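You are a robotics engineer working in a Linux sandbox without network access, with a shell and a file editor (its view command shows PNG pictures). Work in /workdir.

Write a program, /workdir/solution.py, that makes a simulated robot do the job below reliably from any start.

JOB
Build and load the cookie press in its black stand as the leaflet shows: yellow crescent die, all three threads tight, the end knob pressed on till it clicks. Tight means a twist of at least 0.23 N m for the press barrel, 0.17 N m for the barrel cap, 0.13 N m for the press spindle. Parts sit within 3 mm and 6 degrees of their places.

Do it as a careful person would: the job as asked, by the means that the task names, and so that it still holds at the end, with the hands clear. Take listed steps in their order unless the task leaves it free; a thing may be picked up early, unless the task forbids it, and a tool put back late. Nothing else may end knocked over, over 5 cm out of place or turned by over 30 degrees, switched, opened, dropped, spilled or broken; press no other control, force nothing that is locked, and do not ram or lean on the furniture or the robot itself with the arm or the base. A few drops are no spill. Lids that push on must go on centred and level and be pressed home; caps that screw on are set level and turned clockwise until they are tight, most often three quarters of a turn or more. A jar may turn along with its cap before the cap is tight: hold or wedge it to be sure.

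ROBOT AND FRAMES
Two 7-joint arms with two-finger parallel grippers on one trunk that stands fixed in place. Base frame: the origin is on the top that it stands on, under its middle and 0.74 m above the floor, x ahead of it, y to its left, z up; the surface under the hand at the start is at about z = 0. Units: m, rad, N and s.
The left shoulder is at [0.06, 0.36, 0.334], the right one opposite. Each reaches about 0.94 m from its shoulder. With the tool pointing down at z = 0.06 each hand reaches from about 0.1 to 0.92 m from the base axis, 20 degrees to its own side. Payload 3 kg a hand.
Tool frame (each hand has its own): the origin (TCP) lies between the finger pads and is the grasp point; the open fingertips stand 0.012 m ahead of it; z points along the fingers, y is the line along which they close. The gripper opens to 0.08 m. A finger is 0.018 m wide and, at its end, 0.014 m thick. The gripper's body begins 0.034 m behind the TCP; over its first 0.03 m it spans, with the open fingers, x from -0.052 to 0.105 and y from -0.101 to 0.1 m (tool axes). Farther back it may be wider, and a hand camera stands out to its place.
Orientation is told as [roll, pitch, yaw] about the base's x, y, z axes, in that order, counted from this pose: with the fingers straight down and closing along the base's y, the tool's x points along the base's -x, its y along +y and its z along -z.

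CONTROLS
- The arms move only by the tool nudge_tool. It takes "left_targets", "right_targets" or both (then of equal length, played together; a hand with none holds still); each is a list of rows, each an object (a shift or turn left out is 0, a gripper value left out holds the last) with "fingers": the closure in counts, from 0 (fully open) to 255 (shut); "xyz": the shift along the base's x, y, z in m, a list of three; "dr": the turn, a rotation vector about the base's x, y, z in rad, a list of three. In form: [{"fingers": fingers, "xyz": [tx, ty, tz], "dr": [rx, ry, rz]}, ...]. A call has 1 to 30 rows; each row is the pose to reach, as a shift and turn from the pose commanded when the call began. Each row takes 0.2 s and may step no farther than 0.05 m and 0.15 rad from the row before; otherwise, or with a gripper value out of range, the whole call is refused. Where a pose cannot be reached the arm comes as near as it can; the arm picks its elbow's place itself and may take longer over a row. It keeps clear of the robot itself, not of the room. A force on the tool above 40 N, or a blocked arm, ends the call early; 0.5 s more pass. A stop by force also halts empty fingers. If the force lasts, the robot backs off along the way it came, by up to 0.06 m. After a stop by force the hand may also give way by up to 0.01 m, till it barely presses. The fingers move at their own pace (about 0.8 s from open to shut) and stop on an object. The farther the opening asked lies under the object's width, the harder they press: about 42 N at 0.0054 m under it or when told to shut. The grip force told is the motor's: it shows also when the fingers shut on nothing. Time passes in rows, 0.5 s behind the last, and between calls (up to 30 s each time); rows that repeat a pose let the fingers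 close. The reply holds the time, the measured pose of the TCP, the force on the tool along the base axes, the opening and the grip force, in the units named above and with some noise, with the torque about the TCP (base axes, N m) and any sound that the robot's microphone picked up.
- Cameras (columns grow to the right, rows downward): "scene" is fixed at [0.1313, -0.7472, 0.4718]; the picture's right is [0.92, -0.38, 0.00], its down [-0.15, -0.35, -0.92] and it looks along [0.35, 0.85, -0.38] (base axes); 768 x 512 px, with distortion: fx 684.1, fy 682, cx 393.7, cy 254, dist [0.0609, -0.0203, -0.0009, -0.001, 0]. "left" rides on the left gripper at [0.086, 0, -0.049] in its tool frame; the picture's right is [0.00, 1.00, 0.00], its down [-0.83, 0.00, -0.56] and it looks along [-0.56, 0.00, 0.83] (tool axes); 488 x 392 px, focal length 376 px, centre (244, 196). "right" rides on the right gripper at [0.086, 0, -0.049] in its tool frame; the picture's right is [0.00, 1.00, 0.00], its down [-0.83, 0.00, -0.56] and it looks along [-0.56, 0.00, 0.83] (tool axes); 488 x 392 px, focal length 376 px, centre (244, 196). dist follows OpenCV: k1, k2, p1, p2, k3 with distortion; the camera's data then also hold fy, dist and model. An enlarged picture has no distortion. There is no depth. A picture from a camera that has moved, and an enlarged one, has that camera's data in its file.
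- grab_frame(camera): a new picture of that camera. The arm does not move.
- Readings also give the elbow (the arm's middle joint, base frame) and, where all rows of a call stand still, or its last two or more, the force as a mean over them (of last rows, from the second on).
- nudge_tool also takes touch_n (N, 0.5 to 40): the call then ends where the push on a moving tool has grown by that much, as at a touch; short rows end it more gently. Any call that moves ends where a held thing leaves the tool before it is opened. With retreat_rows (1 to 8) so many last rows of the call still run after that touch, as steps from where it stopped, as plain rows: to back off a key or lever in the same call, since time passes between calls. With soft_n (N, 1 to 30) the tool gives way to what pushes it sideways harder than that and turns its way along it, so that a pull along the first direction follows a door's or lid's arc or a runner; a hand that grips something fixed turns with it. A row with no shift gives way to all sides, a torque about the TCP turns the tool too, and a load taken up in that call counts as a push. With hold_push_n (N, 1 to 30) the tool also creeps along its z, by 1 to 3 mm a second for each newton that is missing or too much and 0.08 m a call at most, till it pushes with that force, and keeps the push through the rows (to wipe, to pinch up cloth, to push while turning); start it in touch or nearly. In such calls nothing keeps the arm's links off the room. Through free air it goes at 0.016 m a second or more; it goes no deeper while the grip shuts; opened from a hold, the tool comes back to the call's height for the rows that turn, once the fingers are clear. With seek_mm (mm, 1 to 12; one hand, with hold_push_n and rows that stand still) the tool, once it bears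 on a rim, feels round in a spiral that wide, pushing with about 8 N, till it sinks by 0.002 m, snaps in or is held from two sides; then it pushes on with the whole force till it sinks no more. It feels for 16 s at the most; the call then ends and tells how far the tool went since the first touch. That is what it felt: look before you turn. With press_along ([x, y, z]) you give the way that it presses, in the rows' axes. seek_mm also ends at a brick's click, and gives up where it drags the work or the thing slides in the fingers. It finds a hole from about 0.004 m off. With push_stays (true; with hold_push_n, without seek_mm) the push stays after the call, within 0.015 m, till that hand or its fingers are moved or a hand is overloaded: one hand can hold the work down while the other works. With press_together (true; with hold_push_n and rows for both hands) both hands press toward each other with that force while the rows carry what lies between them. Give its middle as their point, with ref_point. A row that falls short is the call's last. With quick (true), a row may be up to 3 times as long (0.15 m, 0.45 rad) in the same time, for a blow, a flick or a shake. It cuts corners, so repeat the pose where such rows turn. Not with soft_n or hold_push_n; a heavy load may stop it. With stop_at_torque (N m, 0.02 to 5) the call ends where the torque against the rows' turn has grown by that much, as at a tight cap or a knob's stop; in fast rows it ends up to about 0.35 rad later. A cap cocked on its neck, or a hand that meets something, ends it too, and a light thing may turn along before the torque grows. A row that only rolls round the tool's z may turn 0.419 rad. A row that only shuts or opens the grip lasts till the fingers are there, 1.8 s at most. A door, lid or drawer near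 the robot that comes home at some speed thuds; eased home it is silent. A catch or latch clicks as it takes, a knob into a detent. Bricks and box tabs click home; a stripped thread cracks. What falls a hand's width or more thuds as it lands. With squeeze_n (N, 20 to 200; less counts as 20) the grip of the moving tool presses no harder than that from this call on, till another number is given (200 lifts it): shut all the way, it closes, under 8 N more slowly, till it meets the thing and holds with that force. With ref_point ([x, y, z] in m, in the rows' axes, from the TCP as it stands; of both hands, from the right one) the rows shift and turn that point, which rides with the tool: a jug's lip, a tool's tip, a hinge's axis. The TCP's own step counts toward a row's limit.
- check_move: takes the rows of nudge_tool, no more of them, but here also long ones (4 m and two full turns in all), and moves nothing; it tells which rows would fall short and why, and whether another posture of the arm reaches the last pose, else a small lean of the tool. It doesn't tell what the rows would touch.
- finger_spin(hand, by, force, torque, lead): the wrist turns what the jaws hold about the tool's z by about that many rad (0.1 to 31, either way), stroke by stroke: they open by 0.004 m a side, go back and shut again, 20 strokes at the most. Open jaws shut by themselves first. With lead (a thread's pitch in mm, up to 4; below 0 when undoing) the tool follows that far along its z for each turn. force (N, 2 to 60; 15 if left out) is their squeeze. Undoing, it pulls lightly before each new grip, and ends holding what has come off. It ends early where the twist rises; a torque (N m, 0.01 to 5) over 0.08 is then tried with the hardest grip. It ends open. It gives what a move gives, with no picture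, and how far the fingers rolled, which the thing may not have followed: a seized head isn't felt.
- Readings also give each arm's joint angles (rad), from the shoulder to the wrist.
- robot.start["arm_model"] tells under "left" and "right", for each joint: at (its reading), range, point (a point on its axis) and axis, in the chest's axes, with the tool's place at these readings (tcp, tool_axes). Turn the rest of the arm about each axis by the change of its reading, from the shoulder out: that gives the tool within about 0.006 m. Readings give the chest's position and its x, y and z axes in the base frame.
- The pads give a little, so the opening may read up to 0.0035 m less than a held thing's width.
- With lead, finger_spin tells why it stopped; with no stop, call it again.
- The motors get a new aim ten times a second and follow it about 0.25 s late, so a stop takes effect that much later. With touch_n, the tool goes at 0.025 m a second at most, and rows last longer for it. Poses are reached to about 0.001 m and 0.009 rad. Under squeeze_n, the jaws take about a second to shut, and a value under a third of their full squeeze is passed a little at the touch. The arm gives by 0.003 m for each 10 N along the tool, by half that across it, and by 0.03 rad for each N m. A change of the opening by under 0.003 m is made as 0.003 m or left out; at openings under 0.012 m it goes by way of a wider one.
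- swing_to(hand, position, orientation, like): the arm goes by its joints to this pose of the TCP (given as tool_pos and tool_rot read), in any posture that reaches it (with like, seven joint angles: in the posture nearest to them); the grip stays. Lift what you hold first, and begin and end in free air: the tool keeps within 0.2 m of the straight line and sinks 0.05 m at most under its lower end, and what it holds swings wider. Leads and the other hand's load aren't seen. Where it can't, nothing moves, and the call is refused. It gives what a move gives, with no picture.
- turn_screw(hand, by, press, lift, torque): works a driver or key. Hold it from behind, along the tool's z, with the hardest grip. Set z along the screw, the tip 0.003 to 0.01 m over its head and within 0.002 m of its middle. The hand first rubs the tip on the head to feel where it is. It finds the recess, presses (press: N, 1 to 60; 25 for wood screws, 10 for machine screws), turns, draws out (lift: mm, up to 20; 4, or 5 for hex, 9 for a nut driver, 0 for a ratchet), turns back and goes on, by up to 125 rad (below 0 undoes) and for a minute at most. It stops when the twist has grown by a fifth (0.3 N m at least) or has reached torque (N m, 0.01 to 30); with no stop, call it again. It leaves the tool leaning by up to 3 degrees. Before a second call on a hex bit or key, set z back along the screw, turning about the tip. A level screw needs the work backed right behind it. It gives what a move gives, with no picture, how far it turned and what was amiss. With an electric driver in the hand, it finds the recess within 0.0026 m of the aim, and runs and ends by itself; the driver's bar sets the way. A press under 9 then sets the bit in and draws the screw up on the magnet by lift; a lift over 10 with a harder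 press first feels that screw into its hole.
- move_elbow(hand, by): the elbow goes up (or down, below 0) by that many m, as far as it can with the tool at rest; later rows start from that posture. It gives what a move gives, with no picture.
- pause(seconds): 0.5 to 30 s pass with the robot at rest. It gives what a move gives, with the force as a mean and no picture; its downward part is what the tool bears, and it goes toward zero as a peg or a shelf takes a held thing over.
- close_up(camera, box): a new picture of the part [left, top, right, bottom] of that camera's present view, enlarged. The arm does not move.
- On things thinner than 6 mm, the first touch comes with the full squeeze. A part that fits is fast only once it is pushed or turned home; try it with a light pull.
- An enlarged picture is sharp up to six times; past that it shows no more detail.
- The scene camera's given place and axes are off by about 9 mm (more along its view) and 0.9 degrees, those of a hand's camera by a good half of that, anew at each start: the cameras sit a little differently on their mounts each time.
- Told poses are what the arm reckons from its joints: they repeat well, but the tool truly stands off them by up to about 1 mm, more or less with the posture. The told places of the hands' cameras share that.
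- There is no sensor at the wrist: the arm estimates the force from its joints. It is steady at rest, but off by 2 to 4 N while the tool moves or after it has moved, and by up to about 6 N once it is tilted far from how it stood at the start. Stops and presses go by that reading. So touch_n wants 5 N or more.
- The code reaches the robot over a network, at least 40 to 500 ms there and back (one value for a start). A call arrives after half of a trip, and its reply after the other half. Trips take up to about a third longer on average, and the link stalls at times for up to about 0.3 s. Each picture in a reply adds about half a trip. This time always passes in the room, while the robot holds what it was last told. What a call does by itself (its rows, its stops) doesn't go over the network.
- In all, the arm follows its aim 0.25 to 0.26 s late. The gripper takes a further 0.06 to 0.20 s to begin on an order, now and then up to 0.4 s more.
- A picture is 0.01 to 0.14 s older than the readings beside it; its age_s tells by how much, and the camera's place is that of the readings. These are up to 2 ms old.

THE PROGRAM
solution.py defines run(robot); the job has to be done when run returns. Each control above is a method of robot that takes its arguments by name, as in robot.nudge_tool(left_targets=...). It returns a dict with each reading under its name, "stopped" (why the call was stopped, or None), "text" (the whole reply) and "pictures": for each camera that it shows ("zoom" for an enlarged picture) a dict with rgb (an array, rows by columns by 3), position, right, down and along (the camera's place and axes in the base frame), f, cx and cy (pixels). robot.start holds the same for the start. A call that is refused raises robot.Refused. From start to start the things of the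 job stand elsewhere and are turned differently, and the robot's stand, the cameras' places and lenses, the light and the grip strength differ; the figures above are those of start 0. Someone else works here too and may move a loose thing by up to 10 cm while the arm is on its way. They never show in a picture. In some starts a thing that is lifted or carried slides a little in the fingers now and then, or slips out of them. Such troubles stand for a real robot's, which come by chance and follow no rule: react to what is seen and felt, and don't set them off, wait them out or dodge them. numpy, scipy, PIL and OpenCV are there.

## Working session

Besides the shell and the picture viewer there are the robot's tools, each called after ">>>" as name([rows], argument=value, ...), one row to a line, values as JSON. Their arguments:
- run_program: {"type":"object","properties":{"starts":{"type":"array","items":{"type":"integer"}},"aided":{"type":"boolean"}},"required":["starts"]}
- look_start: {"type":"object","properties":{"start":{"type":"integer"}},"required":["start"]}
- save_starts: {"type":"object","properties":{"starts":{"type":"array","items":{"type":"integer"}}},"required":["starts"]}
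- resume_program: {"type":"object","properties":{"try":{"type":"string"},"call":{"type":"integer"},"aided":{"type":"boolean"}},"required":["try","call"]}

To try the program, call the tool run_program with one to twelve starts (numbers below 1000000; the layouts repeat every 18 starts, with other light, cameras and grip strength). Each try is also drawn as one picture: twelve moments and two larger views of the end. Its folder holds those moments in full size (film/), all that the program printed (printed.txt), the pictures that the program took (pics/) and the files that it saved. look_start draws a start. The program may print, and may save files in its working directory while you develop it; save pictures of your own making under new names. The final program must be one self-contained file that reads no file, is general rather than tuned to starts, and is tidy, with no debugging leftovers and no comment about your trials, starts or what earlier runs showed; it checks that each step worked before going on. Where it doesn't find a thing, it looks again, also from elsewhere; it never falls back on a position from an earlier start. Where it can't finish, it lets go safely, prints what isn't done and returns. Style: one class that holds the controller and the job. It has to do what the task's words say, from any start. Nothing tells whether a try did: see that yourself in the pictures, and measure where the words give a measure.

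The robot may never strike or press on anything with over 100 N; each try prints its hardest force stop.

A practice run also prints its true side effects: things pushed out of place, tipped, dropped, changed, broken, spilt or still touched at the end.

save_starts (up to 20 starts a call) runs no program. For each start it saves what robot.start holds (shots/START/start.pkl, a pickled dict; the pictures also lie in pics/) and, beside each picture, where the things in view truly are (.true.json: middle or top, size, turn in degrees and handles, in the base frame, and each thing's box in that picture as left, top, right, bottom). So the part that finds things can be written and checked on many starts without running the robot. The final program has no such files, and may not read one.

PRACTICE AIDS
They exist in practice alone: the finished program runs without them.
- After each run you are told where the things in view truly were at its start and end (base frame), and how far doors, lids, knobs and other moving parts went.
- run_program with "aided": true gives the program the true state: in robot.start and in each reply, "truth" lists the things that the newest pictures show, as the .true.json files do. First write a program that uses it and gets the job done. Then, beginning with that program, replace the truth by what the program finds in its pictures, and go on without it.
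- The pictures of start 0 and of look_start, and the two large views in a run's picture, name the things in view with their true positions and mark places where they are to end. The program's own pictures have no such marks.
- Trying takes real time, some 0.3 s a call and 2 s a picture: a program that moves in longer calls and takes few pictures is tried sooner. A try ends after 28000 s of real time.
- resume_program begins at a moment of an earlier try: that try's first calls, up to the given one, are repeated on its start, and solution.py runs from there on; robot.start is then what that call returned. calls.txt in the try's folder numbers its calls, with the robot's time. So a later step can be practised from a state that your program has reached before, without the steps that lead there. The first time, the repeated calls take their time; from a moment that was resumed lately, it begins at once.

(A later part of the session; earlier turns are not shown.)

```bash
cd /workdir && cat dev/src/40_map* && cat dev/off.py && cat dev/exp/log.py dev/exp/trace.py dev/exp/cases.py dev/ed.py dev/lg.sh
```

```text
    # The map of the table

    def outline(self, view, bodies, margin):
        """The pixels of a view that some bodies cover, with a margin in pixels."""
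        mask = np.zeros(view['clear'].shape, np.uint8)
        for prisms, pose in bodies:
            for prism in prisms:
                pixels = np.clip(self.project(view, placed(pose, corners_of([prism]))), -9999, 9999)
                cv2.fillConvexPoly(mask, cv2.convexHull(np.int32(np.round(pixels))), 1)
        return ndimage.distance_transform_edt(1 - mask) <= margin if mask.any() else mask > 0

    def layers(self, views, images, heights):
        """Lays an image of each view on the map at each height, and averages the views that see a cell."""
        images = [np.float32(np.dstack([image, view['clear']]) * view['clear'][..., None])
                  for view, image in zip(views, images)]
        for height in heights:
            total = np.zeros(GRID + images[0].shape[2:], np.float32)
            for view, image in zip(views, images):
                total += self.from_above(view, image, GRID_CORNER + (0, 0, height), CELL, GRID)
            yield total[..., :-1] / (total[..., -1:] + .5)

    def find_leaflets(self, views):
        """The poses of the leaflets' feet, from the five lines that run up each of them."""
        def shifted(image, shift):
            return cv2.warpAffine(image, np.c_[np.eye(2), -shift[::-1] / CELL], GRID[::-1])

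        lines = []
        for view in views:
            grey = cv2.GaussianBlur(np.log(np.float32(view['rgb']).mean(2) + 25), (0, 0), .7)
            lines.append(np.minimum(cv2.morphologyEx(grey, cv2.MORPH_BLACKHAT, np.ones((1, 7))) / .08, 1) - .25)
        heights, yaws, scores = np.arange(.015, .235, .012), np.radians(np.arange(-20, 21)), []
        stack = list(self.layers(views, lines, heights))
        for yaw in yaws:
            back, across = spin(yaw)[:2, :2].T
            slope = sum(shifted(layer, back * height * np.tan(LEAFLET_LEAN)) for layer, height in zip(stack, heights))
            scores.append(sum(shifted(slope, across * .101 * line) for line in range(-2, 3)) / 5 / len(heights))
        scores, feet = np.array(scores), []
        scores[:, :int((self.stand[0, 3] - GRID_CORNER[0]) / CELL)] = 0
        while scores.max() > .035:
            turn, x, y = ndimage.maximum_position(scores)
            feet.append(frame(GRID_CORNER + (x * CELL, y * CELL, 0), (0, 0, yaws[turn])))
            scores[:, :, max(y - 200, 0):y + 200] = 0
        return feet

    def find_boards(self, views):
        """The cells of the map that the wooden boards take up, also under the things on them."""
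        wood = next(self.layers(views, [view['wood'] for view in views], [BOARD]))[..., 0]
        wood, boards = np.uint8(ndimage.binary_opening(wood > .4, iterations=3)), np.zeros(GRID, np.uint8)
        for outline in cv2.findContours(wood, cv2.RETR_EXTERNAL, cv2.CHAIN_APPROX_SIMPLE)[0]:
            cv2.fillConvexPoly(boards, np.int32(np.round(cv2.boxPoints(cv2.minAreaRect(outline)))), 1)
        return boards > 0

    def chart(self, views, boards):
        """The map's layers at each level: edges that face four ways, the colours, and things of any kind."""
        images = []
        for view in views:
            contrast = cv2.GaussianBlur(np.nan_to_num(view['contrast']), (0, 0), 1.1)
            right, down = self.camera(view)[0, :2] + 1j * self.camera(view)[1, :2]
            slopes = cv2.Sobel(contrast, -1, 1, 0) * right + cv2.Sobel(contrast, -1, 0, 1) * down
            squares = (slopes / (contrast[..., :1] + 40) / 8) ** 2
            edges = squares.sum(2) / (np.abs(squares).sum(2) + .012 ** 2)
            images.append(np.dstack([edges.real, edges.imag, view['colours'], view['things']]))
        levels = []
        for layer in self.layers(views, images, np.arange(0, .136, LEVEL)):
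            glass = np.where(boards, layer[..., -3], layer[..., -2])  # pale over wood, cool over the table
            levels.append(np.int8(100 * np.dstack([layer[..., :2], -layer[..., :2], layer[..., 2:-1], glass, layer[..., -1]])))
        return np.moveaxis(levels, 3, 0).copy()

    def match_map(self, name, chart, corner, size):
        """For each way in which a part may rest, its pose over a corner cell and its scores from there on."""
        for pose, sets in templates(name):
            for lift in (0, 3):
                shares = []
                for entries in sets:
                    total = np.zeros(size, np.int16)
                    for layer, level, x, y in (entries + (0, lift, *corner)).tolist():
                        total += chart[layer, level, x:x + size[0], y:y + size[1]]
                    shares.append(total / np.float32(100 * len(entries)))
                edges, inner, outer = shares
                scores = np.maximum(edges, 0) * (inner - 1.5 * outer)
                yield frame(GRID_CORNER + (*(CELL * np.array(corner)), LEVEL * lift)) @ pose, scores

    def guesses(self, name, chart, wrong):
        """Poses of a part that fit the map well, with their scores: a few unlike ones at each of the best places."""
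        border = 40
        best = functools.reduce(np.maximum, (scores for _, scores in self.match_map(
            name, chart, (border, border), np.array(GRID) - 2 * border)))
        places = GRID_CORNER[:2] + CELL * (np.moveaxis(np.indices(best.shape), 0, 2) + border)
        for place in wrong:
            best[np.linalg.norm(places - place[:2], axis=2) < .018] = 0
        found, enough = [], .5 * best.max()
        for _ in range(8):
            x, y = ndimage.maximum_position(best)
            if best[x, y] <= enough:
                break
            best[np.linalg.norm(places - places[x, y], axis=2) < .018] = 0
            near = [(scores.max(), frame((*np.multiply(ndimage.maximum_position(scores), CELL), 0)) @ pose)
                    for pose, scores in self.match_map(name, chart, (x + border - 5, y + border - 5), (11, 11))]
            unlike = []
            for score, pose in sorted(near, key=lambda guess: -guess[0]):
                if score > enough and all(pose[:3, 2] @ other[:3, 2] < .8 for _, other in unlike):
                    unlike.append((score, pose))
            found += unlike[:6]
        return found

    def locate(self, name, chart, views, wrong):
        """The likeliest pose of a loose part in the views of a survey, leaving out some wrong places; or None."""
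        best, enough = None, .005
        for score, guess in self.guesses(name, chart, [*wrong, *itertools.starmap(middle_of, self.where.items())]):
            seeing = [view for view in views
                      if (np.abs(self.project(view, middle_of(name, guess)) - VIEW / 2) < VIEW / 2).all()]
            if seeing:
                pose, found = self.fit(PARTS[name], guess, seeing, (.005, .004, .003, .002, .0015))
                taken = any(distance(PARTS[other]['solid'], there, middle_of(name, pose)) < .002
                            for other, there in self.where.items())
                score *= found.mean() - .2
                if score > enough and -.006 < underside_of(name, pose) < .03 and not taken:
                    best, enough = pose, score
        return best

    def map_clutter(self, views, boards):
        """Maps the boards and whatever stands where all views show something else than ground, and the free spots."""
        parts = [(PARTS[name]['solid'], pose) for name, pose in self.where.items()] + [(STAND, self.stand)]
        things = [view['things'] & ~self.outline(view, parts, 3) for view in views]
        ground = [np.dstack([view['wood'], ~view['wood'] & ~view['things']]) for view in views]
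        wood, table = np.moveaxis(next(self.layers(views, ground, [BOARD])), 2, 0)
        filled, solid = [], np.zeros(GRID, bool)
        for top, layer in zip(TOPS, self.layers(views, things, TOPS - .004)):
            seen = ndimage.binary_opening(layer[..., 0] > .62)
            solid = seen if top < .025 else seen & ndimage.binary_dilation(solid)
            filled.append(solid)
        filled[0] = filled[0] | boards
        filled = np.uint8(np.logical_or.accumulate(filled[::-1])[::-1])
        self.clutter = CELL * np.dstack([np.minimum(cv2.distanceTransform(1 - level, cv2.DIST_L2, 5), 200)
                                         - cv2.distanceTransform(level, cv2.DIST_L2, 5) for level in filled])
        self.spots = []
        for height, share in ((BOARD, wood), (0, table)):
            level = cv2.distanceTransform(np.uint8(share > .62), cv2.DIST_L2, 5) > .04 / CELL
            self.spots += [GRID_CORNER + (*(cell * 8 * CELL), height) for cell in np.argwhere(level[::8, ::8])]

    def map_table(self, views, wrong=()):
        """Finds the loose parts, the larger ones first, and then maps the rest. Those not seen keep their places."""
        printed = [([(.018, .31, (.001, .21), 4)], foot @ pitch(LEAFLET_LEAN)) for foot in self.leaflets]
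        for view in views:
            view['clear'] &= ~self.outline(view, printed, 0)
            self.sort_colours(view)
        boards = self.find_boards(views)
        chart = self.chart(views, boards)
        before, self.where = self.where, {name: self.where[name] for name in self.done}
        for name in ('ring', 'cap', 'die', 'dough', 'handle', 'piston', 'barrel', 'spindle', 'knob'):
            pose = None if name in self.done else self.locate(name, chart, views, dict(wrong).get(name, []))
            if pose is not None:
                self.where[name] = pose
        self.where = before | self.where
        self.map_clutter(views, boards)
"""offline access to recorded runs"""
import sys,glob,pickle,json,os,numpy as np,cv2
from PIL import Image
sys.path.insert(0,'/workdir/dev')
from truth import truth
def code(*extra):
    src=''.join(open(f).read() for f in sorted(glob.glob('/workdir/dev/src/*.py'))+list(extra))
    open('/tmp/sol_%d.py'%os.getpid(),'w').write(src)
    ns={'__name__':'sol'}; exec(compile(src,'/tmp/sol_%d.py'%os.getpid(),'exec'),ns); return ns
globals().update({k:v for k,v in code().items() if not k.startswith('__')})
def replies(d):
    f=open(d+'/replies.pkl','rb'); out=[]
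    while True:
        try: out.append(pickle.load(f))
        except EOFError: break
    return out
class Refused(Exception): pass
class Fake:
    Refused=Refused
def load(d):
    """-> controller, views (each with 'call', 'truth', 'zoom')"""
    R=replies(d); r=Fake(); r.start=R[0][2]; s=CookiePress(r); views=[]
    files=iter(sorted(f for f in glob.glob(d+'/pics/*.png') if '/000_' not in f))
    for i,(n,k,rep) in enumerate(R[1:]):
        if isinstance(rep,str): continue
        if n in('grab_frame','close_up'):
            f=next(files); c=k['camera']; key=c if n=='grab_frame' else 'zoom'
            if c=='scene': continue
            shot=dict(rep['pictures'][key],rgb=np.array(Image.open(f).convert('RGB')))
            r.grab_frame=lambda camera:{'pictures':{c:shot}}
            v=s.picture(c); v.update(call=i+1,file=f,zoom=n=='close_up',truth={t['name']:t for t in rep.get('truth',[])},now=s.now); views.append(v)
        elif 'left_tool_pos' in rep: s.now=rep
    return s,views
def save(ims,cols,scale=1,out='/workdir/m.png'):
    ims=[np.repeat(i[...,None],3,2) if i.ndim==2 else i for i in ims]
    ims=[cv2.resize(np.uint8(np.clip(i,0,255)),None,fx=scale,fy=scale,interpolation=cv2.INTER_AREA if scale<1 else cv2.INTER_LINEAR) for i in ims]
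    h=max(i.shape[0] for i in ims); w=max(i.shape[1] for i in ims)
    W=np.zeros((h*((len(ims)+cols-1)//cols),w*cols,3),np.uint8)
    for k,i in enumerate(ims): W[h*(k//cols):h*(k//cols)+i.shape[0],w*(k%cols):w*(k%cols)+i.shape[1]]=i
    Image.fromarray(W).save(out)
np.set_printoptions(precision=4,suppress=True,linewidth=160)
class Replay:
    """plays a recorded run back to the same program"""
    Refused=Refused
    def __init__(s,d,stop=None):
        s.R=replies(d); s.start=s.R[0][2]; s.i=0; s.stop=stop
        s.files=iter(sorted(f for f in glob.glob(os.path.abspath(d)+'/pics/*.png') if '/000_' not in f))
    def __getattr__(s,n):
        def f(**k):
            s.i+=1
            if s.i>=len(s.R) or (s.stop and s.i>s.stop): raise SystemExit('end of record')
            m,kk,rep=s.R[s.i]
            if m!=n: raise SystemExit(f'diverged at {s.i}: {n} for {m}')
            if isinstance(rep,str): raise Refused(rep)
            for p in rep.get('pictures',{}).values(): p['rgb']=np.array(Image.open(next(s.files)).convert('RGB'))
            return rep
        return f
def program(d):
    """namespace of a run's own solution.py, and a replaying robot"""
    d=os.path.abspath(d); os.chdir('/tmp'); ns={'__name__':'sol'}; exec(compile(open(d+'/solution.py').read(),d+'/solution.py','exec'),ns); return ns,Replay(d)
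def calibrated(d):
    s,V=load(d); S=V[:12]; st=s.find_stand(S); named={int(l.split('VIEW ')[1].split(' (')[0].split()[-1])-1:' '.join(l.split('VIEW ')[1].split(' (')[0].split()[:-1]) for l in open(d+'/log.txt') if l.startswith('VIEW')}
    for v in V: v['name']=named.get(v['call'])
    for h in SIDE:
        s.stand=s.fit_mount(h,[v for v in V if v['hand']==h and not v['name']],st)
    s.S=S; s.V=V; s.truth=truth(int(d.split('start')[1])%18)
    for v in V:
        for n,t in v['truth'].items(): s.truth.setdefault(n,t)
    return s
NAMES={'nose ring':'ring','crescent die':'die','press barrel':'barrel','dough log':'dough','press piston':'piston','barrel cap':'cap','press spindle':'spindle','cross handle':'handle','end knob':'knob'}
FULL={v:k for k,v in NAMES.items()}
def overlay(s,v,shape,pose,crop=None,col=(0,255,255),size=380):
    p,_=visible_edges(shape,(s.camera(v)[:3,3]-pose[:3,3])@pose[:3,:3],.002); uv=s.project(v,placed(pose,p))
    c=(uv.min(0)+uv.max(0))/2; w=max((uv.max(0)-uv.min(0)).max()*1.25,20); k=size/w
    M=np.float32([[k,0,size/2-k*c[0]],[0,k,size/2-k*c[1]]]); im=cv2.warpAffine(v['rgb'],M,(size,size),flags=cv2.INTER_CUBIC)
    im=np.uint8(255*(im/255)**.75)
    for u in uv@M[:,:2].T+M[:,2]: cv2.circle(im,(int(u[0]*8),int(u[1]*8)),9,col,-1,cv2.LINE_AA,3)
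    return im
def brute(s,n,V,t):
    """pose from truth centre/tilt by trying azimuths"""
    sh=PARTS[n]; best=[]
    for az in (np.arange(0,6.28,.4) if 2<t['tilt']<178 else [0]):
        for y in ([np.radians(t['yaw'])]):
            T=frame(t['centre'],np.radians(t['tilt'])*np.array([np.cos(az),np.sin(az),0]))@spin(y)@rise(-height_of(sh)/2)
            best.append(s.fit(sh,T,V,(.004,.003,.002,.0012,.0008,.0006)))
    return max(best,key=lambda b:b[1])
def tilt(T): return np.degrees(np.arccos(np.clip(T[2,2],-1,1)))
def mid(n,T): return (T@rise(height_of(PARTS[n])/2))[:3,3]

def cached(n):
    """calibrated controller of a recorded survey, with leaflets"""
    f='/tmp/cal_%s.pkl'%n
    if not os.path.exists(f):
        s=calibrated(sorted(glob.glob('/workdir/runs/01[67]_start%s'%n))[-1]); s.leaflets=s.find_leaflets(s.S)
        pickle.dump({k:v for k,v in s.__dict__.items() if k in('mount','stand','leaflets','S','V','truth','now')}|{'start':s.robot.start},open(f,'wb'))
    d=pickle.load(open(f,'rb')); r=Fake(); r.start=d.pop('start'); s=CookiePress(r); s.__dict__.update(d); return s
ALL=[0,1,3,5,7,10,11,15,16]
def cases(run,kind=None,name=None):
    d='/workdir/runs/'+run; files=sorted(f for f in glob.glob(d+'/pics/*.png') if '/000_' not in f); f=open(d+'/cases.pkl','rb')
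    start=pickle.load(open(d+'/replies.pkl','rb'))[2]
    while True:
        try: c=pickle.load(f)
        except EOFError: return
        if kind and c['kind']!=kind or name and c['name']!=name: continue
        r=Fake(); r.start=start; s=CookiePress(r); s.__dict__.update(c['state']); V=[]
        for v in c['views']:
            T=v['told']; shot=dict(position=T[:3,3],right=T[:3,0],down=T[:3,1],along=T[:3,2],f=v['lens'][0,0],cx=v['lens'][0,2]+.5,cy=v['lens'][1,2]+.5,rgb=np.array(Image.open(files[v['index']]).convert('RGB')))
            h=v['hand']; r.grab_frame=lambda camera:{'pictures':{h:shot}}
            s.now={h+'_tool_pos':v['tool'][:3,3],h+'_tool_rot':Rotation.from_matrix((v['tool']@DOWN)[:3,:3]).as_euler('xyz'),h+'_opening':v['opening']}
            V.append(s.picture(h))
        c.update(views=V,s=s,run=run); yield c
def views_between(run,a,b,s=None):
    """views (survey and zoom) of a run's calls a..b"""
    d='/workdir/runs/'+run; R=replies(d); r=Fake(); r.start=R[0][2]; t=CookiePress(r); out=[]
    if s: t.mount=s.mount
    files=iter(sorted(f for f in glob.glob(d+'/pics/*.png') if '/000_' not in f))
    for i,(n,k,rep) in enumerate(R[1:b+1],1):
        if isinstance(rep,str): continue
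        if n in('grab_frame','close_up'):
            f=next(files); c=k['camera']; key=c if n=='grab_frame' else 'zoom'
            if i<a: continue
            shot=dict(rep['pictures'][key],rgb=np.array(Image.open(f).convert('RGB')))
            r.grab_frame=lambda camera:{'pictures':{c:shot}}
            v=t.picture(c); v.update(call=i,zoom=n=='close_up'); out.append(v)
        elif 'left_tool_pos' in rep: t.now=rep
    return out
def state_at(run,call):
    """controller in the state of the case recorded at a call, with the map of the last survey before it"""
    c=[c for c in cases(run) if c['call']==call][0]; s=c['s']; R=replies('/workdir/runs/'+run)
    last=max(i for i in range(call) if R[i][0]=='grab_frame'); first=last
    while any(R[i][0]=='grab_frame' for i in range(max(first-6,0),first)): first-=1
    s.wall=max(f[0,3] for f in s.leaflets)+.19
    s.S=[v for v in views_between(run,first,last,s) if not v['zoom']]; where=dict(s.where)
    s.map_table(s.S); s.found=s.where; s.where=where
    s.now=[r[2] for r in R[:call+1] if not isinstance(r[2],str) and 'left_tool_pos' in r[2]][-1]
    return s,c
def ortho(s,V,centre,half,z=.008,cell=.0005):
    n=int(2*half/cell); corner=np.r_[np.array(centre[:2])-half,z]; tot=0
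    for v in V: tot=tot+s.from_above(v,np.float32(np.dstack([v['rgb'],v['clear']])*v['clear'][...,None]),corner,cell,(n,n))
    im=tot[...,:3]/(tot[...,3:]+1e-3); g=np.stack(np.mgrid[:n,:n],-1)*cell+corner[:2]
    return np.ascontiguousarray(im*1.3),g
class Mock:
    """kinematic stand-in: moves perfectly, takes no pictures"""
    Refused=Refused
    def __init__(m,s): m.s=s; m.start=s.robot.start; m.log=[]; s.robot=m; s.picture=lambda h,*a:{'hand':h,'tool':s.tool(h)}
    def _set(m,h,q):
        T=m.s.forward(h,np.array([q]))[0][0]
        return dict(m.s.now,**{h+'_joint angles':list(q),h+'_tool_pos':list(T[:3,3]),h+'_tool_rot':list(Rotation.from_matrix((T@DOWN)[:3,:3]).as_euler('xyz')),'stopped':None})
    def swing_to(m,hand,position,orientation,like): m.log.append((hand,position)); return m._set(hand,like)
    def nudge_tool(m,**k):
        h='left' if 'left_targets' in k else 'right'; r=k[h+'_targets'][-1]; T=m.s.tool(h); G=frame(T[:3,3]+r.get('xyz',0))@frame(turn=r.get('dr',(0,0,0)))@frame(-T[:3,3])@T
        now=m._set(h,m.s.inverse(h,G[None],m.s.joints(h)[None],ease=0)[0][0])
        if 'fingers' in r: now[h+'_opening']=.08*(1-r['fingers']/255)
        return now
    def pause(m,**k): return m.s.now
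def pose_of(n,t,az=0):
    return frame(t['centre'],np.radians(t['tilt'])*np.array([np.cos(az),np.sin(az),0]))@rise(-height_of(PARTS[n])/2)
def show_approach(s,n):
    t0=time.time(); s.pic=s.picture; m=Mock(s); o=s.grasps(n); r=s.approach(n)
    if not r: print(n,'options',len(o),'none','%.0fs'%(time.time()-t0)); return
    g=np.linalg.inv(r[1])@s.where[n]; c=[x[0] for x in o if np.allclose(x[1],r[1]) and bool(x[3])==r[3]][0]
    print(n,'options',len(o),'best %.1f chosen %.1f'%(o[0][0],c),r[0],'tool',r[1][:3,3],'tilt %.0f slant %.0f'%(tilt(r[1]@DOWN),tilt(DOWN@g)),'direct',r[3],'gap %.4f'%s.hand_gap(r[1],hand_balls(r[2]+PLAY),[n]),'%.0fs'%(time.time()-t0),flush=True); return r
import time
def bare_state(run,call):
    """controller at a call, without pictures or clutter"""
    d='/workdir/runs/'+run; R=replies(d); f=open(d+'/cases.pkl','rb'); st=None
    while True:
        try: c=pickle.load(f)
        except EOFError: break
        if c['call']<=call: st=c['state']
    r=Fake(); r.start=R[0][2]; s=CookiePress(r); s.__dict__.update(st); s.clutter=np.full((*GRID,len(TOPS)),.4,np.float32)
    s.wall=max(f[0,3] for f in s.leaflets)+.19
    s.now=[r[2] for r in R[:call+1] if not isinstance(r[2],str) and 'left_tool_pos' in r[2]][-1]; return s
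def found_overlay(s,v,shape,pose,size=330,reach=.0008):
    p,n,off,d=s.edge_matches(v,shape,pose,reach); f=d*np.exp(-(off/reach*2)**2); uv=s.project(v,p)
    c=(uv.min(0)+uv.max(0))/2; w=max((uv.max(0)-uv.min(0)).max()*1.25,20); k=size/w
    M=np.float32([[k,0,size/2-k*c[0]],[0,k,size/2-k*c[1]]]); im=cv2.warpAffine(v['rgb'],M,(size,size),flags=cv2.INTER_CUBIC)
    im=np.uint8(255*(im/255)**.75)
    for u,g in zip(uv@M[:,:2].T+M[:,2],f): cv2.circle(im,(int(u[0]*8),int(u[1]*8)),9,(int(255*(1-g)),int(255*g),int(255*(1-g))),-1,cv2.LINE_AA,3)
    cv2.putText(im,'%.2f'%f.mean(),(4,16),0,.55,(255,255,0),1); return im

import pickle, time
_log=open('log.txt','w')
def log(*a): _log.write(' '.join(str(np.round(x,4)) if isinstance(x,(np.ndarray,float)) else str(x) for x in a)+'\n'); _log.flush()
class Rec:
    """records all replies without pixels"""
    def __init__(s, robot):
        s._r=robot; s.start=robot.start; s.Refused=robot.Refused; s._f=open('replies.pkl','wb'); s.R=[]; s.TR={}; s._put('start',{},robot.start); s.n=0
    def _put(s,n,k,r):
        if isinstance(r,dict):
            s.TR.update({t['name']:t for t in r.get('truth',[])})
            r=dict(r); r['pictures']={c:{a:b for a,b in p.items() if a!='rgb'} for c,p in r.get('pictures',{}).items()}
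        s.R.append(n); pickle.dump((n,k,r),s._f); s._f.flush()
    def __getattr__(s,n):
        def f(**k):
            try: r=getattr(s._r,n)(**k)
            except s.Refused as e:
                s._put(n,k,str(e)); log('REFUSED',n,str(e)[:200]); raise
            s.n+=1; s.last=r; s._put(n,k,r); return r
        return f

import traceback
_N={'ring':'nose ring','die':'crescent die','barrel':'press barrel','dough':'dough log','piston':'press piston','cap':'barrel cap','spindle':'press spindle','handle':'cross handle','knob':'end knob'}
def _p(T): return '[%.4f %.4f %.4f t%.1f y%.1f]'%(*T[:3,3],np.degrees(min(tilt_of(T),tilt_of(T@DOWN))),np.degrees(yaw_of(T)))
def _tr(s,n):
    t=s.robot.TR.get(_N[n]); return 'true %s t%s y%s'%(t['centre'],t.get('tilt'),t.get('yaw')) if t else ''
def _w(s,n): return '%s mid %s t%.1f y%.1f %s'%(n,middle_of(n,s.where[n]).round(4),np.degrees(tilt_of(s.where[n])),np.degrees(yaw_of(s.where[n])),_tr(s,n)) if n in s.where else n+' unknown '+_tr(s,n)
def _g(g): return '[%.1f %.1f %.1f | %.1f %.1f %.1f]'%(*(g[:3,3]*1e3),*np.degrees(g[:2,2]),np.degrees(yaw_of(g@DOWN)))
def _hook(name,after):
    f=getattr(CookiePress,name)
    def g(s,*a,**k):
        t=time.process_time(); r=f(s,*a,**k); m=after(s,r,*a,**k)
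        if m: log('%4d %4.0f'%(len(s.robot.R)-1,s.now['clock']),name,m,'(%.0fs)'%(time.process_time()-t) if time.process_time()-t>3 else '')
        return r
    setattr(CookiePress,name,g)
_hook('calibrate',lambda s,r,h,*a:h+' '+(_p(r) if r is not None else 'None'))
_hook('map_table',lambda s,r,v,*a:'%d views; missing %s; leaflets %s'%(len(v),[n for n in PARTS if n not in s.where],[_p(f) for f in s.leaflets]))
_hook('study',lambda s,r,n:_w(s,n)+' share %.2f'%s._sh)
_hook('approach',lambda s,r,n:'%s tool %s grip %s direct %s'%(r[0],_p(r[1]),_g(np.linalg.inv(r[1])@s.where[n]),r[3]) if r else 'none')
_hook('shove',lambda s,r,n:'done')
_hook('roll',lambda s,r,n:'done '+_tr(s,n))
_hook('in_the_way',lambda s,r,n:r)
_hook('fasten',lambda s,r,n:'done')
_hook('turn_in',lambda s,r,h,e:_p(s.tool(h)))
_hook('pick',lambda s,r,*a:'open %.4f force %.1f grip %s'%(s.now[s.held[0]+'_opening'],s.now[s.held[0]+'_grip_force'],_g(s.held[2])))
_hook('check_grip',lambda s,r:_g(s.held[2])+' mid %s '%middle_of(s.held[1],s.tool(s.held[0])@s.held[2]).round(4)+_tr(s,s.held[1])+' share %.2f'%s._sh)
_hook('glide',lambda s,r,h,goal,step=0,**k:'%s goal %s at %s %s F%s'%(h,_p(goal),_p(s.tool(h)),('touch' if 'as was asked' in r else r[20:90]) if r else '',s.now[h+'_wrist_force']) if r or k.get('touch_n',7)!=7 else '')
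_hook('press',lambda s,r,h,f,**k:'%s at %s %s'%(k,_p(s.tool(h)),_txt(r)))
_hook('put_down',lambda s,r:'done')
_hook('travel',lambda s,r,h,q:'' if r else 'no way '+h)
_hook('call',lambda s,r,c,**k:_p(s.tool(k['hand']))+' '+_txt(r) if c=='finger_spin' else _txt(r) if 'heard' in r['text'] else '')
def _txt(r): return ' / '.join(l for l in r['text'].split('\n') if not any(l.strip().startswith(w) for w in ('left','right','clock','chest')))[:420]
_fit=CookiePress.fit
def _fit2(s,shape,pose,views,reaches,*a):
    r=_fit(s,shape,pose,views,reaches,*a); s._all=getattr(s,'_all',[])+[r[1].mean()]
    if a and len(reaches)==4 and (np.abs((r[0]-pose)[:3,3]).max()>.0012 or r[1].mean()<.45): log('          last look: shift',((r[0]-pose)[:3,3]*1e3).round(1),'share %.2f'%r[1].mean())
    return r
CookiePress.fit=_fit2
def _sh(s): v=max(getattr(s,'_all',[]) or [0]); s._all=[]; return v
CookiePress._sh=property(_sh)
_pic=CookiePress.picture
def _pic2(s,*a): s._all=[]; return _pic(s,*a)
CookiePress.picture=_pic2
_print=print
def print(*a): log('   !!!',*a); _print(*a)
def run(robot):
    try: CookiePress(Rec(robot)).run()
    except Exception: log(traceback.format_exc()); raise

import copy
_cases=open('cases.pkl','wb'); _count=[0]
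_pic3=CookiePress.picture
def _pic4(s,*a):
    v=_pic3(s,*a); v['index']=_count[0]; _count[0]+=1; s._last=v; return v
CookiePress.picture=_pic4
def _case(s,kind,name,views,**k):
    pickle.dump(dict(k,kind=kind,name=name,call=len(s.robot.R)-1,truth=s.robot.TR.get(_N[name]),views=[{a:v[a] for a in('hand','told','lens','tool','opening','index')} for v in views],
        state={a:getattr(s,a) for a in('mount','stand','where','done','held','width','fixtures','leaflets','white')}),_cases); _cases.flush()
_bf=CookiePress.best_fit
def _bf2(s,name,poses,views,*a):
    _case(s,'study',name,views); return _bf(s,name,poses,views,*a)
CookiePress.best_fit=_bf2
_fit3=CookiePress.fit
def _fit4(s,shape,pose,views,reaches,*a):
    import sys
    who=sys._getframe(1).f_code.co_name
    if who in('pick','last_look') and getattr(s,'_seen',None) is not views[0]:
        s._seen=views[0]; _case(s,'last',[n for n in PARTS if PARTS[n] is shape][0],views)
    return _fit3(s,shape,pose,views,reaches,*a)
CookiePress.fit=_fit4
_cg=CookiePress.check_grip
def _cg2(s,*a):
    h=s.held; r=_cg(s,*a); _case(s,'grip',h[1],[s._last],before=h); return r
CookiePress.check_grip=_cg2
def sub(f,a,b,n=1):
    p='/workdir/dev/src/'+f if '/' not in f else f; s=open(p).read(); assert s.count(a)>=1,(f,a); assert n==0 or s.count(a)==n,(f,a,s.count(a)); open(p,'w').write(s.replace(a,b))
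def method(f,name,text):
    """replaces (or with text='' removes) a method"""
    import re
    p='/workdir/dev/src/'+f; s=open(p).read(); m=re.search(r'^    def %s\(.*?(?=^    def |^    # |^def |\Z)'%name,s,re.S|re.M); assert m,name
    tail='' if m.end()==len(s) else '\n\n' if s[m.end():].startswith('def ') else '\n'
    open(p,'w').write(s[:m.start()]+(text.strip('\n')+'\n'+tail if text else '')+s[m.end():])
# lg.sh RUN PATTERN_FROM [LINES]: part of a log
grep -v "no way" /workdir/runs/$1/log.txt | awk "/$2/{f=1} f" | cut -c1-${4:-185} | head -${3:-40}
```

```bash
cd /workdir && bash dev/lg.sh 028_start18 "study ring" 40 220; cat runs/028_start18/printed.txt | head -20
```

```text
  77  159 study ring mid [0.3865 0.1979 0.0176] t12.9 y29.8 true [0.386, 0.198, 0.017] t14 y-91.0 share 0.55 (5s)
  79  169 approach right tool [0.3890 0.1982 0.0284 t12.9 y179.0] grip [0.0 0.0 21.0 | -0.0 0.0 -30.0] direct True 
          last look: shift [-0.5 -1.3  0.2] share 0.74
  88  179 pick open 0.0554 force 28.1 grip [-0.2 0.0 21.5 | -0.0 0.0 -29.9] 
  93  186 check_grip [-0.6 0.0 21.1 | 0.4 -0.0 -29.9] mid [0.3313 0.08   0.0345] true [0.33, 0.079, 0.027] t1 y-30.0 share 0.49 
  95  189 glide right goal [0.3309 0.0791 0.0231 t0.4 y-120.0] at [0.3312 0.0798 0.0364 t0.2 y-120.1] touch F[-0.1, 1.6, -0.5] 
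  96  206 press {'seek_mm': 4} at [0.3308 0.0800 0.0335 t0.8 y-119.8] the right tool went since the first touch: [-0.0003, 0.0006, -0.001] 
 100  211 glide right goal [0.3309 0.0791 0.0231 t0.4 y-112.5] at [0.3304 0.0785 0.0334 t0.6 y-112.5] touch F[0.9, -0.6, 0.2] 
 103  215 glide right goal [0.3308 0.0792 0.0231 t0.4 y-127.4] at [0.3306 0.0793 0.0349 t0.3 y-127.2] touch F[0.5, 0.4, -0.7] 
 107  220 glide right goal [0.3310 0.0791 0.0231 t0.4 y-105.1] at [0.3309 0.0797 0.0353 t0.5 y-104.8] touch F[0.3, 1.6, 0.2] 
 110  224 glide right goal [0.3308 0.0792 0.0231 t0.4 y-134.9] at [0.3306 0.0798 0.0351 t0.1 y-134.8] touch F[-1.7, 1.9, -0.7] 
 114  231 glide right goal [0.3310 0.0791 0.0231 t0.4 y-97.6] at [0.3313 0.0771 0.0341 t0.9 y-98.1] touch F[1.6, 1.4, -1.0] 
 118  237 glide right goal [0.3307 0.0793 0.0231 t0.4 y-142.3] at [0.3292 0.0793 0.0357 t0.7 y-142.1] touch F[0.1, 1.3, -0.5] 
 122  242 glide right goal [0.3311 0.0791 0.0231 t0.4 y-90.2] at [0.3319 0.0788 0.0354 t0.4 y-89.4] touch F[3.4, -1.9, -0.5] 
 122  242 turn_in [0.3319 0.0788 0.0354 t0.4 y-89.4] 
   !!! Trying again: the ring did not go in
 152  280 map_table 12 views; missing []; leaflets ['[0.4780 0.0320 0.0000 t0.0 y10.0]', '[0.5380 0.7700 0.0000 t0.0 y0.0]'] (13s)
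 158  304 study ring unknown true [0.346, -0.819, 0.416] t6 y-110.0 share 0.30 (6s)
 158  304 map_table 12 views; missing ['ring']; leaflets ['[0.4780 0.0320 0.0000 t0.0 y10.0]', '[0.5380 0.7700 0.0000 t0.0 y0.0]'] (12s)
 166  335 study ring unknown true [0.314, 0.05, 0.152] t6 y-50.0 share 0.37 (6s)
 192  373 map_table 12 views; missing ['ring']; leaflets ['[0.4780 0.0320 0.0000 t0.0 y10.0]', '[0.5380 0.7700 0.0000 t0.0 y0.0]'] (12s)
 199  399 study ring unknown true [0.308, 0.091, 0.148] t17 y-121.0 share 0.33 (6s)
 225  438 map_table 12 views; missing ['ring']; leaflets ['[0.4780 0.0320 0.0000 t0.0 y10.0]', '[0.5380 0.7700 0.0000 t0.0 y0.0]'] (11s)
   !!! Not done: ring, die, barrel, dough, piston, cap, spindle, handle, knob (the ring was not found)
Trying again: the ring did not go in
Not done: ring, die, barrel, dough, piston, cap, spindle, handle, knob (the ring was not found)
```

```bash
cd /workdir && cat dev/rep.py; cat dev/slides.py; ls runs | tail -30
```

```text
import pickle,sys,numpy as np
def load(run):
    f=open(f'/workdir/runs/{run}/replies.pkl','rb'); R=[]
    while True:
        try: R.append(pickle.load(f))
        except EOFError: return R
if __name__=='__main__':
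    R=load(sys.argv[1]); name=sys.argv[2]
    for rng in sys.argv[3:]:
        a,b=map(int,rng.split('-'))
        for i in range(a,min(b+1,len(R))):
            n,k,r=R[i]
            if isinstance(r,str): print(i,n,r); continue
            h=k.get('hand') or k.get('camera') or ('left' if 'left_targets' in k else 'right' if 'right_targets' in k else h)
            rows=k.get(h+'_targets',[{}])
            t=[t for t in r.get('truth',[]) if name in t['name']]
            print(i,n,h,rows[-1].get('fingers',''),{a:b for a,b in k.items() if a in('squeeze_n','touch_n','hold_push_n')},r.get('clock'),r.get(h+'_tool_pos'),r.get(h+'_opening'),r.get(h+'_grip_force'),r.get(h+'_wrist_force'),(r.get('stopped') or '')[:70],[(x['centre'],x.get('tilt')) for x in t])
        print()
"""prints how held parts moved in the tool (aided runs)"""
import sys; sys.path.insert(0,'/workdir/dev')
from off import *
for run in sys.argv[1:]:
    R=replies('/workdir/runs/'+run); last={}
    for i,(n,k,r) in enumerate(R):
        if isinstance(r,str) or 'left_tool_pos' not in r: continue
        for h in SIDE:
            T=frame(r[h+'_tool_pos'],Rotation.from_euler('xyz',r[h+'_tool_rot']).as_rotvec())@DOWN
            if r[h+'_grip_force']<.5 or n=='finger_spin': last.pop(h,None); continue
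            ts=[(np.linalg.norm(np.array(t['centre'])-T[:3,3]),t) for t in r.get('truth',[]) if t['name'] in NAMES]
            if not ts: continue
            if h in last: ts=[x for x in ts if x[1]['name']==last[h][0]]
            if not ts: continue
            d,t=min(ts,key=lambda x:x[0]); c=(np.array(t['centre'])-T[:3,3])@T[:3,:3]*1e3; tl=t['tilt']; tt=np.degrees(tilt_of(T@DOWN))
            if h in last and np.linalg.norm(c-last[h][1])>1.9: print(run,i,n,t['name'],last[h][1].round(1),'>',c.round(1),'tilt',last[h][2],'>',tl,'tool %.0f>%.0f'%(last[h][3],tt),'z%.3f'%T[2,3],(r['stopped'] or '')[30:60])
            if h not in last or np.linalg.norm(c-last[h][1])>1.9: last[h]=(t['name'],c,tl,tt)
023_start1
023_start10
023_start11
023_start5
024_start1
024_start10
024_start4
024_start5
025_start12
025_start13
025_start14
025_start15
025_start16
025_start6
025_start8
025_start9
026_start13
026_start14
027_start14
027_start16
027_start6
027_start9
028_start18
028_start19
028_start21
028_start26
028_start28
028_start31
028_start34
028_start35
```

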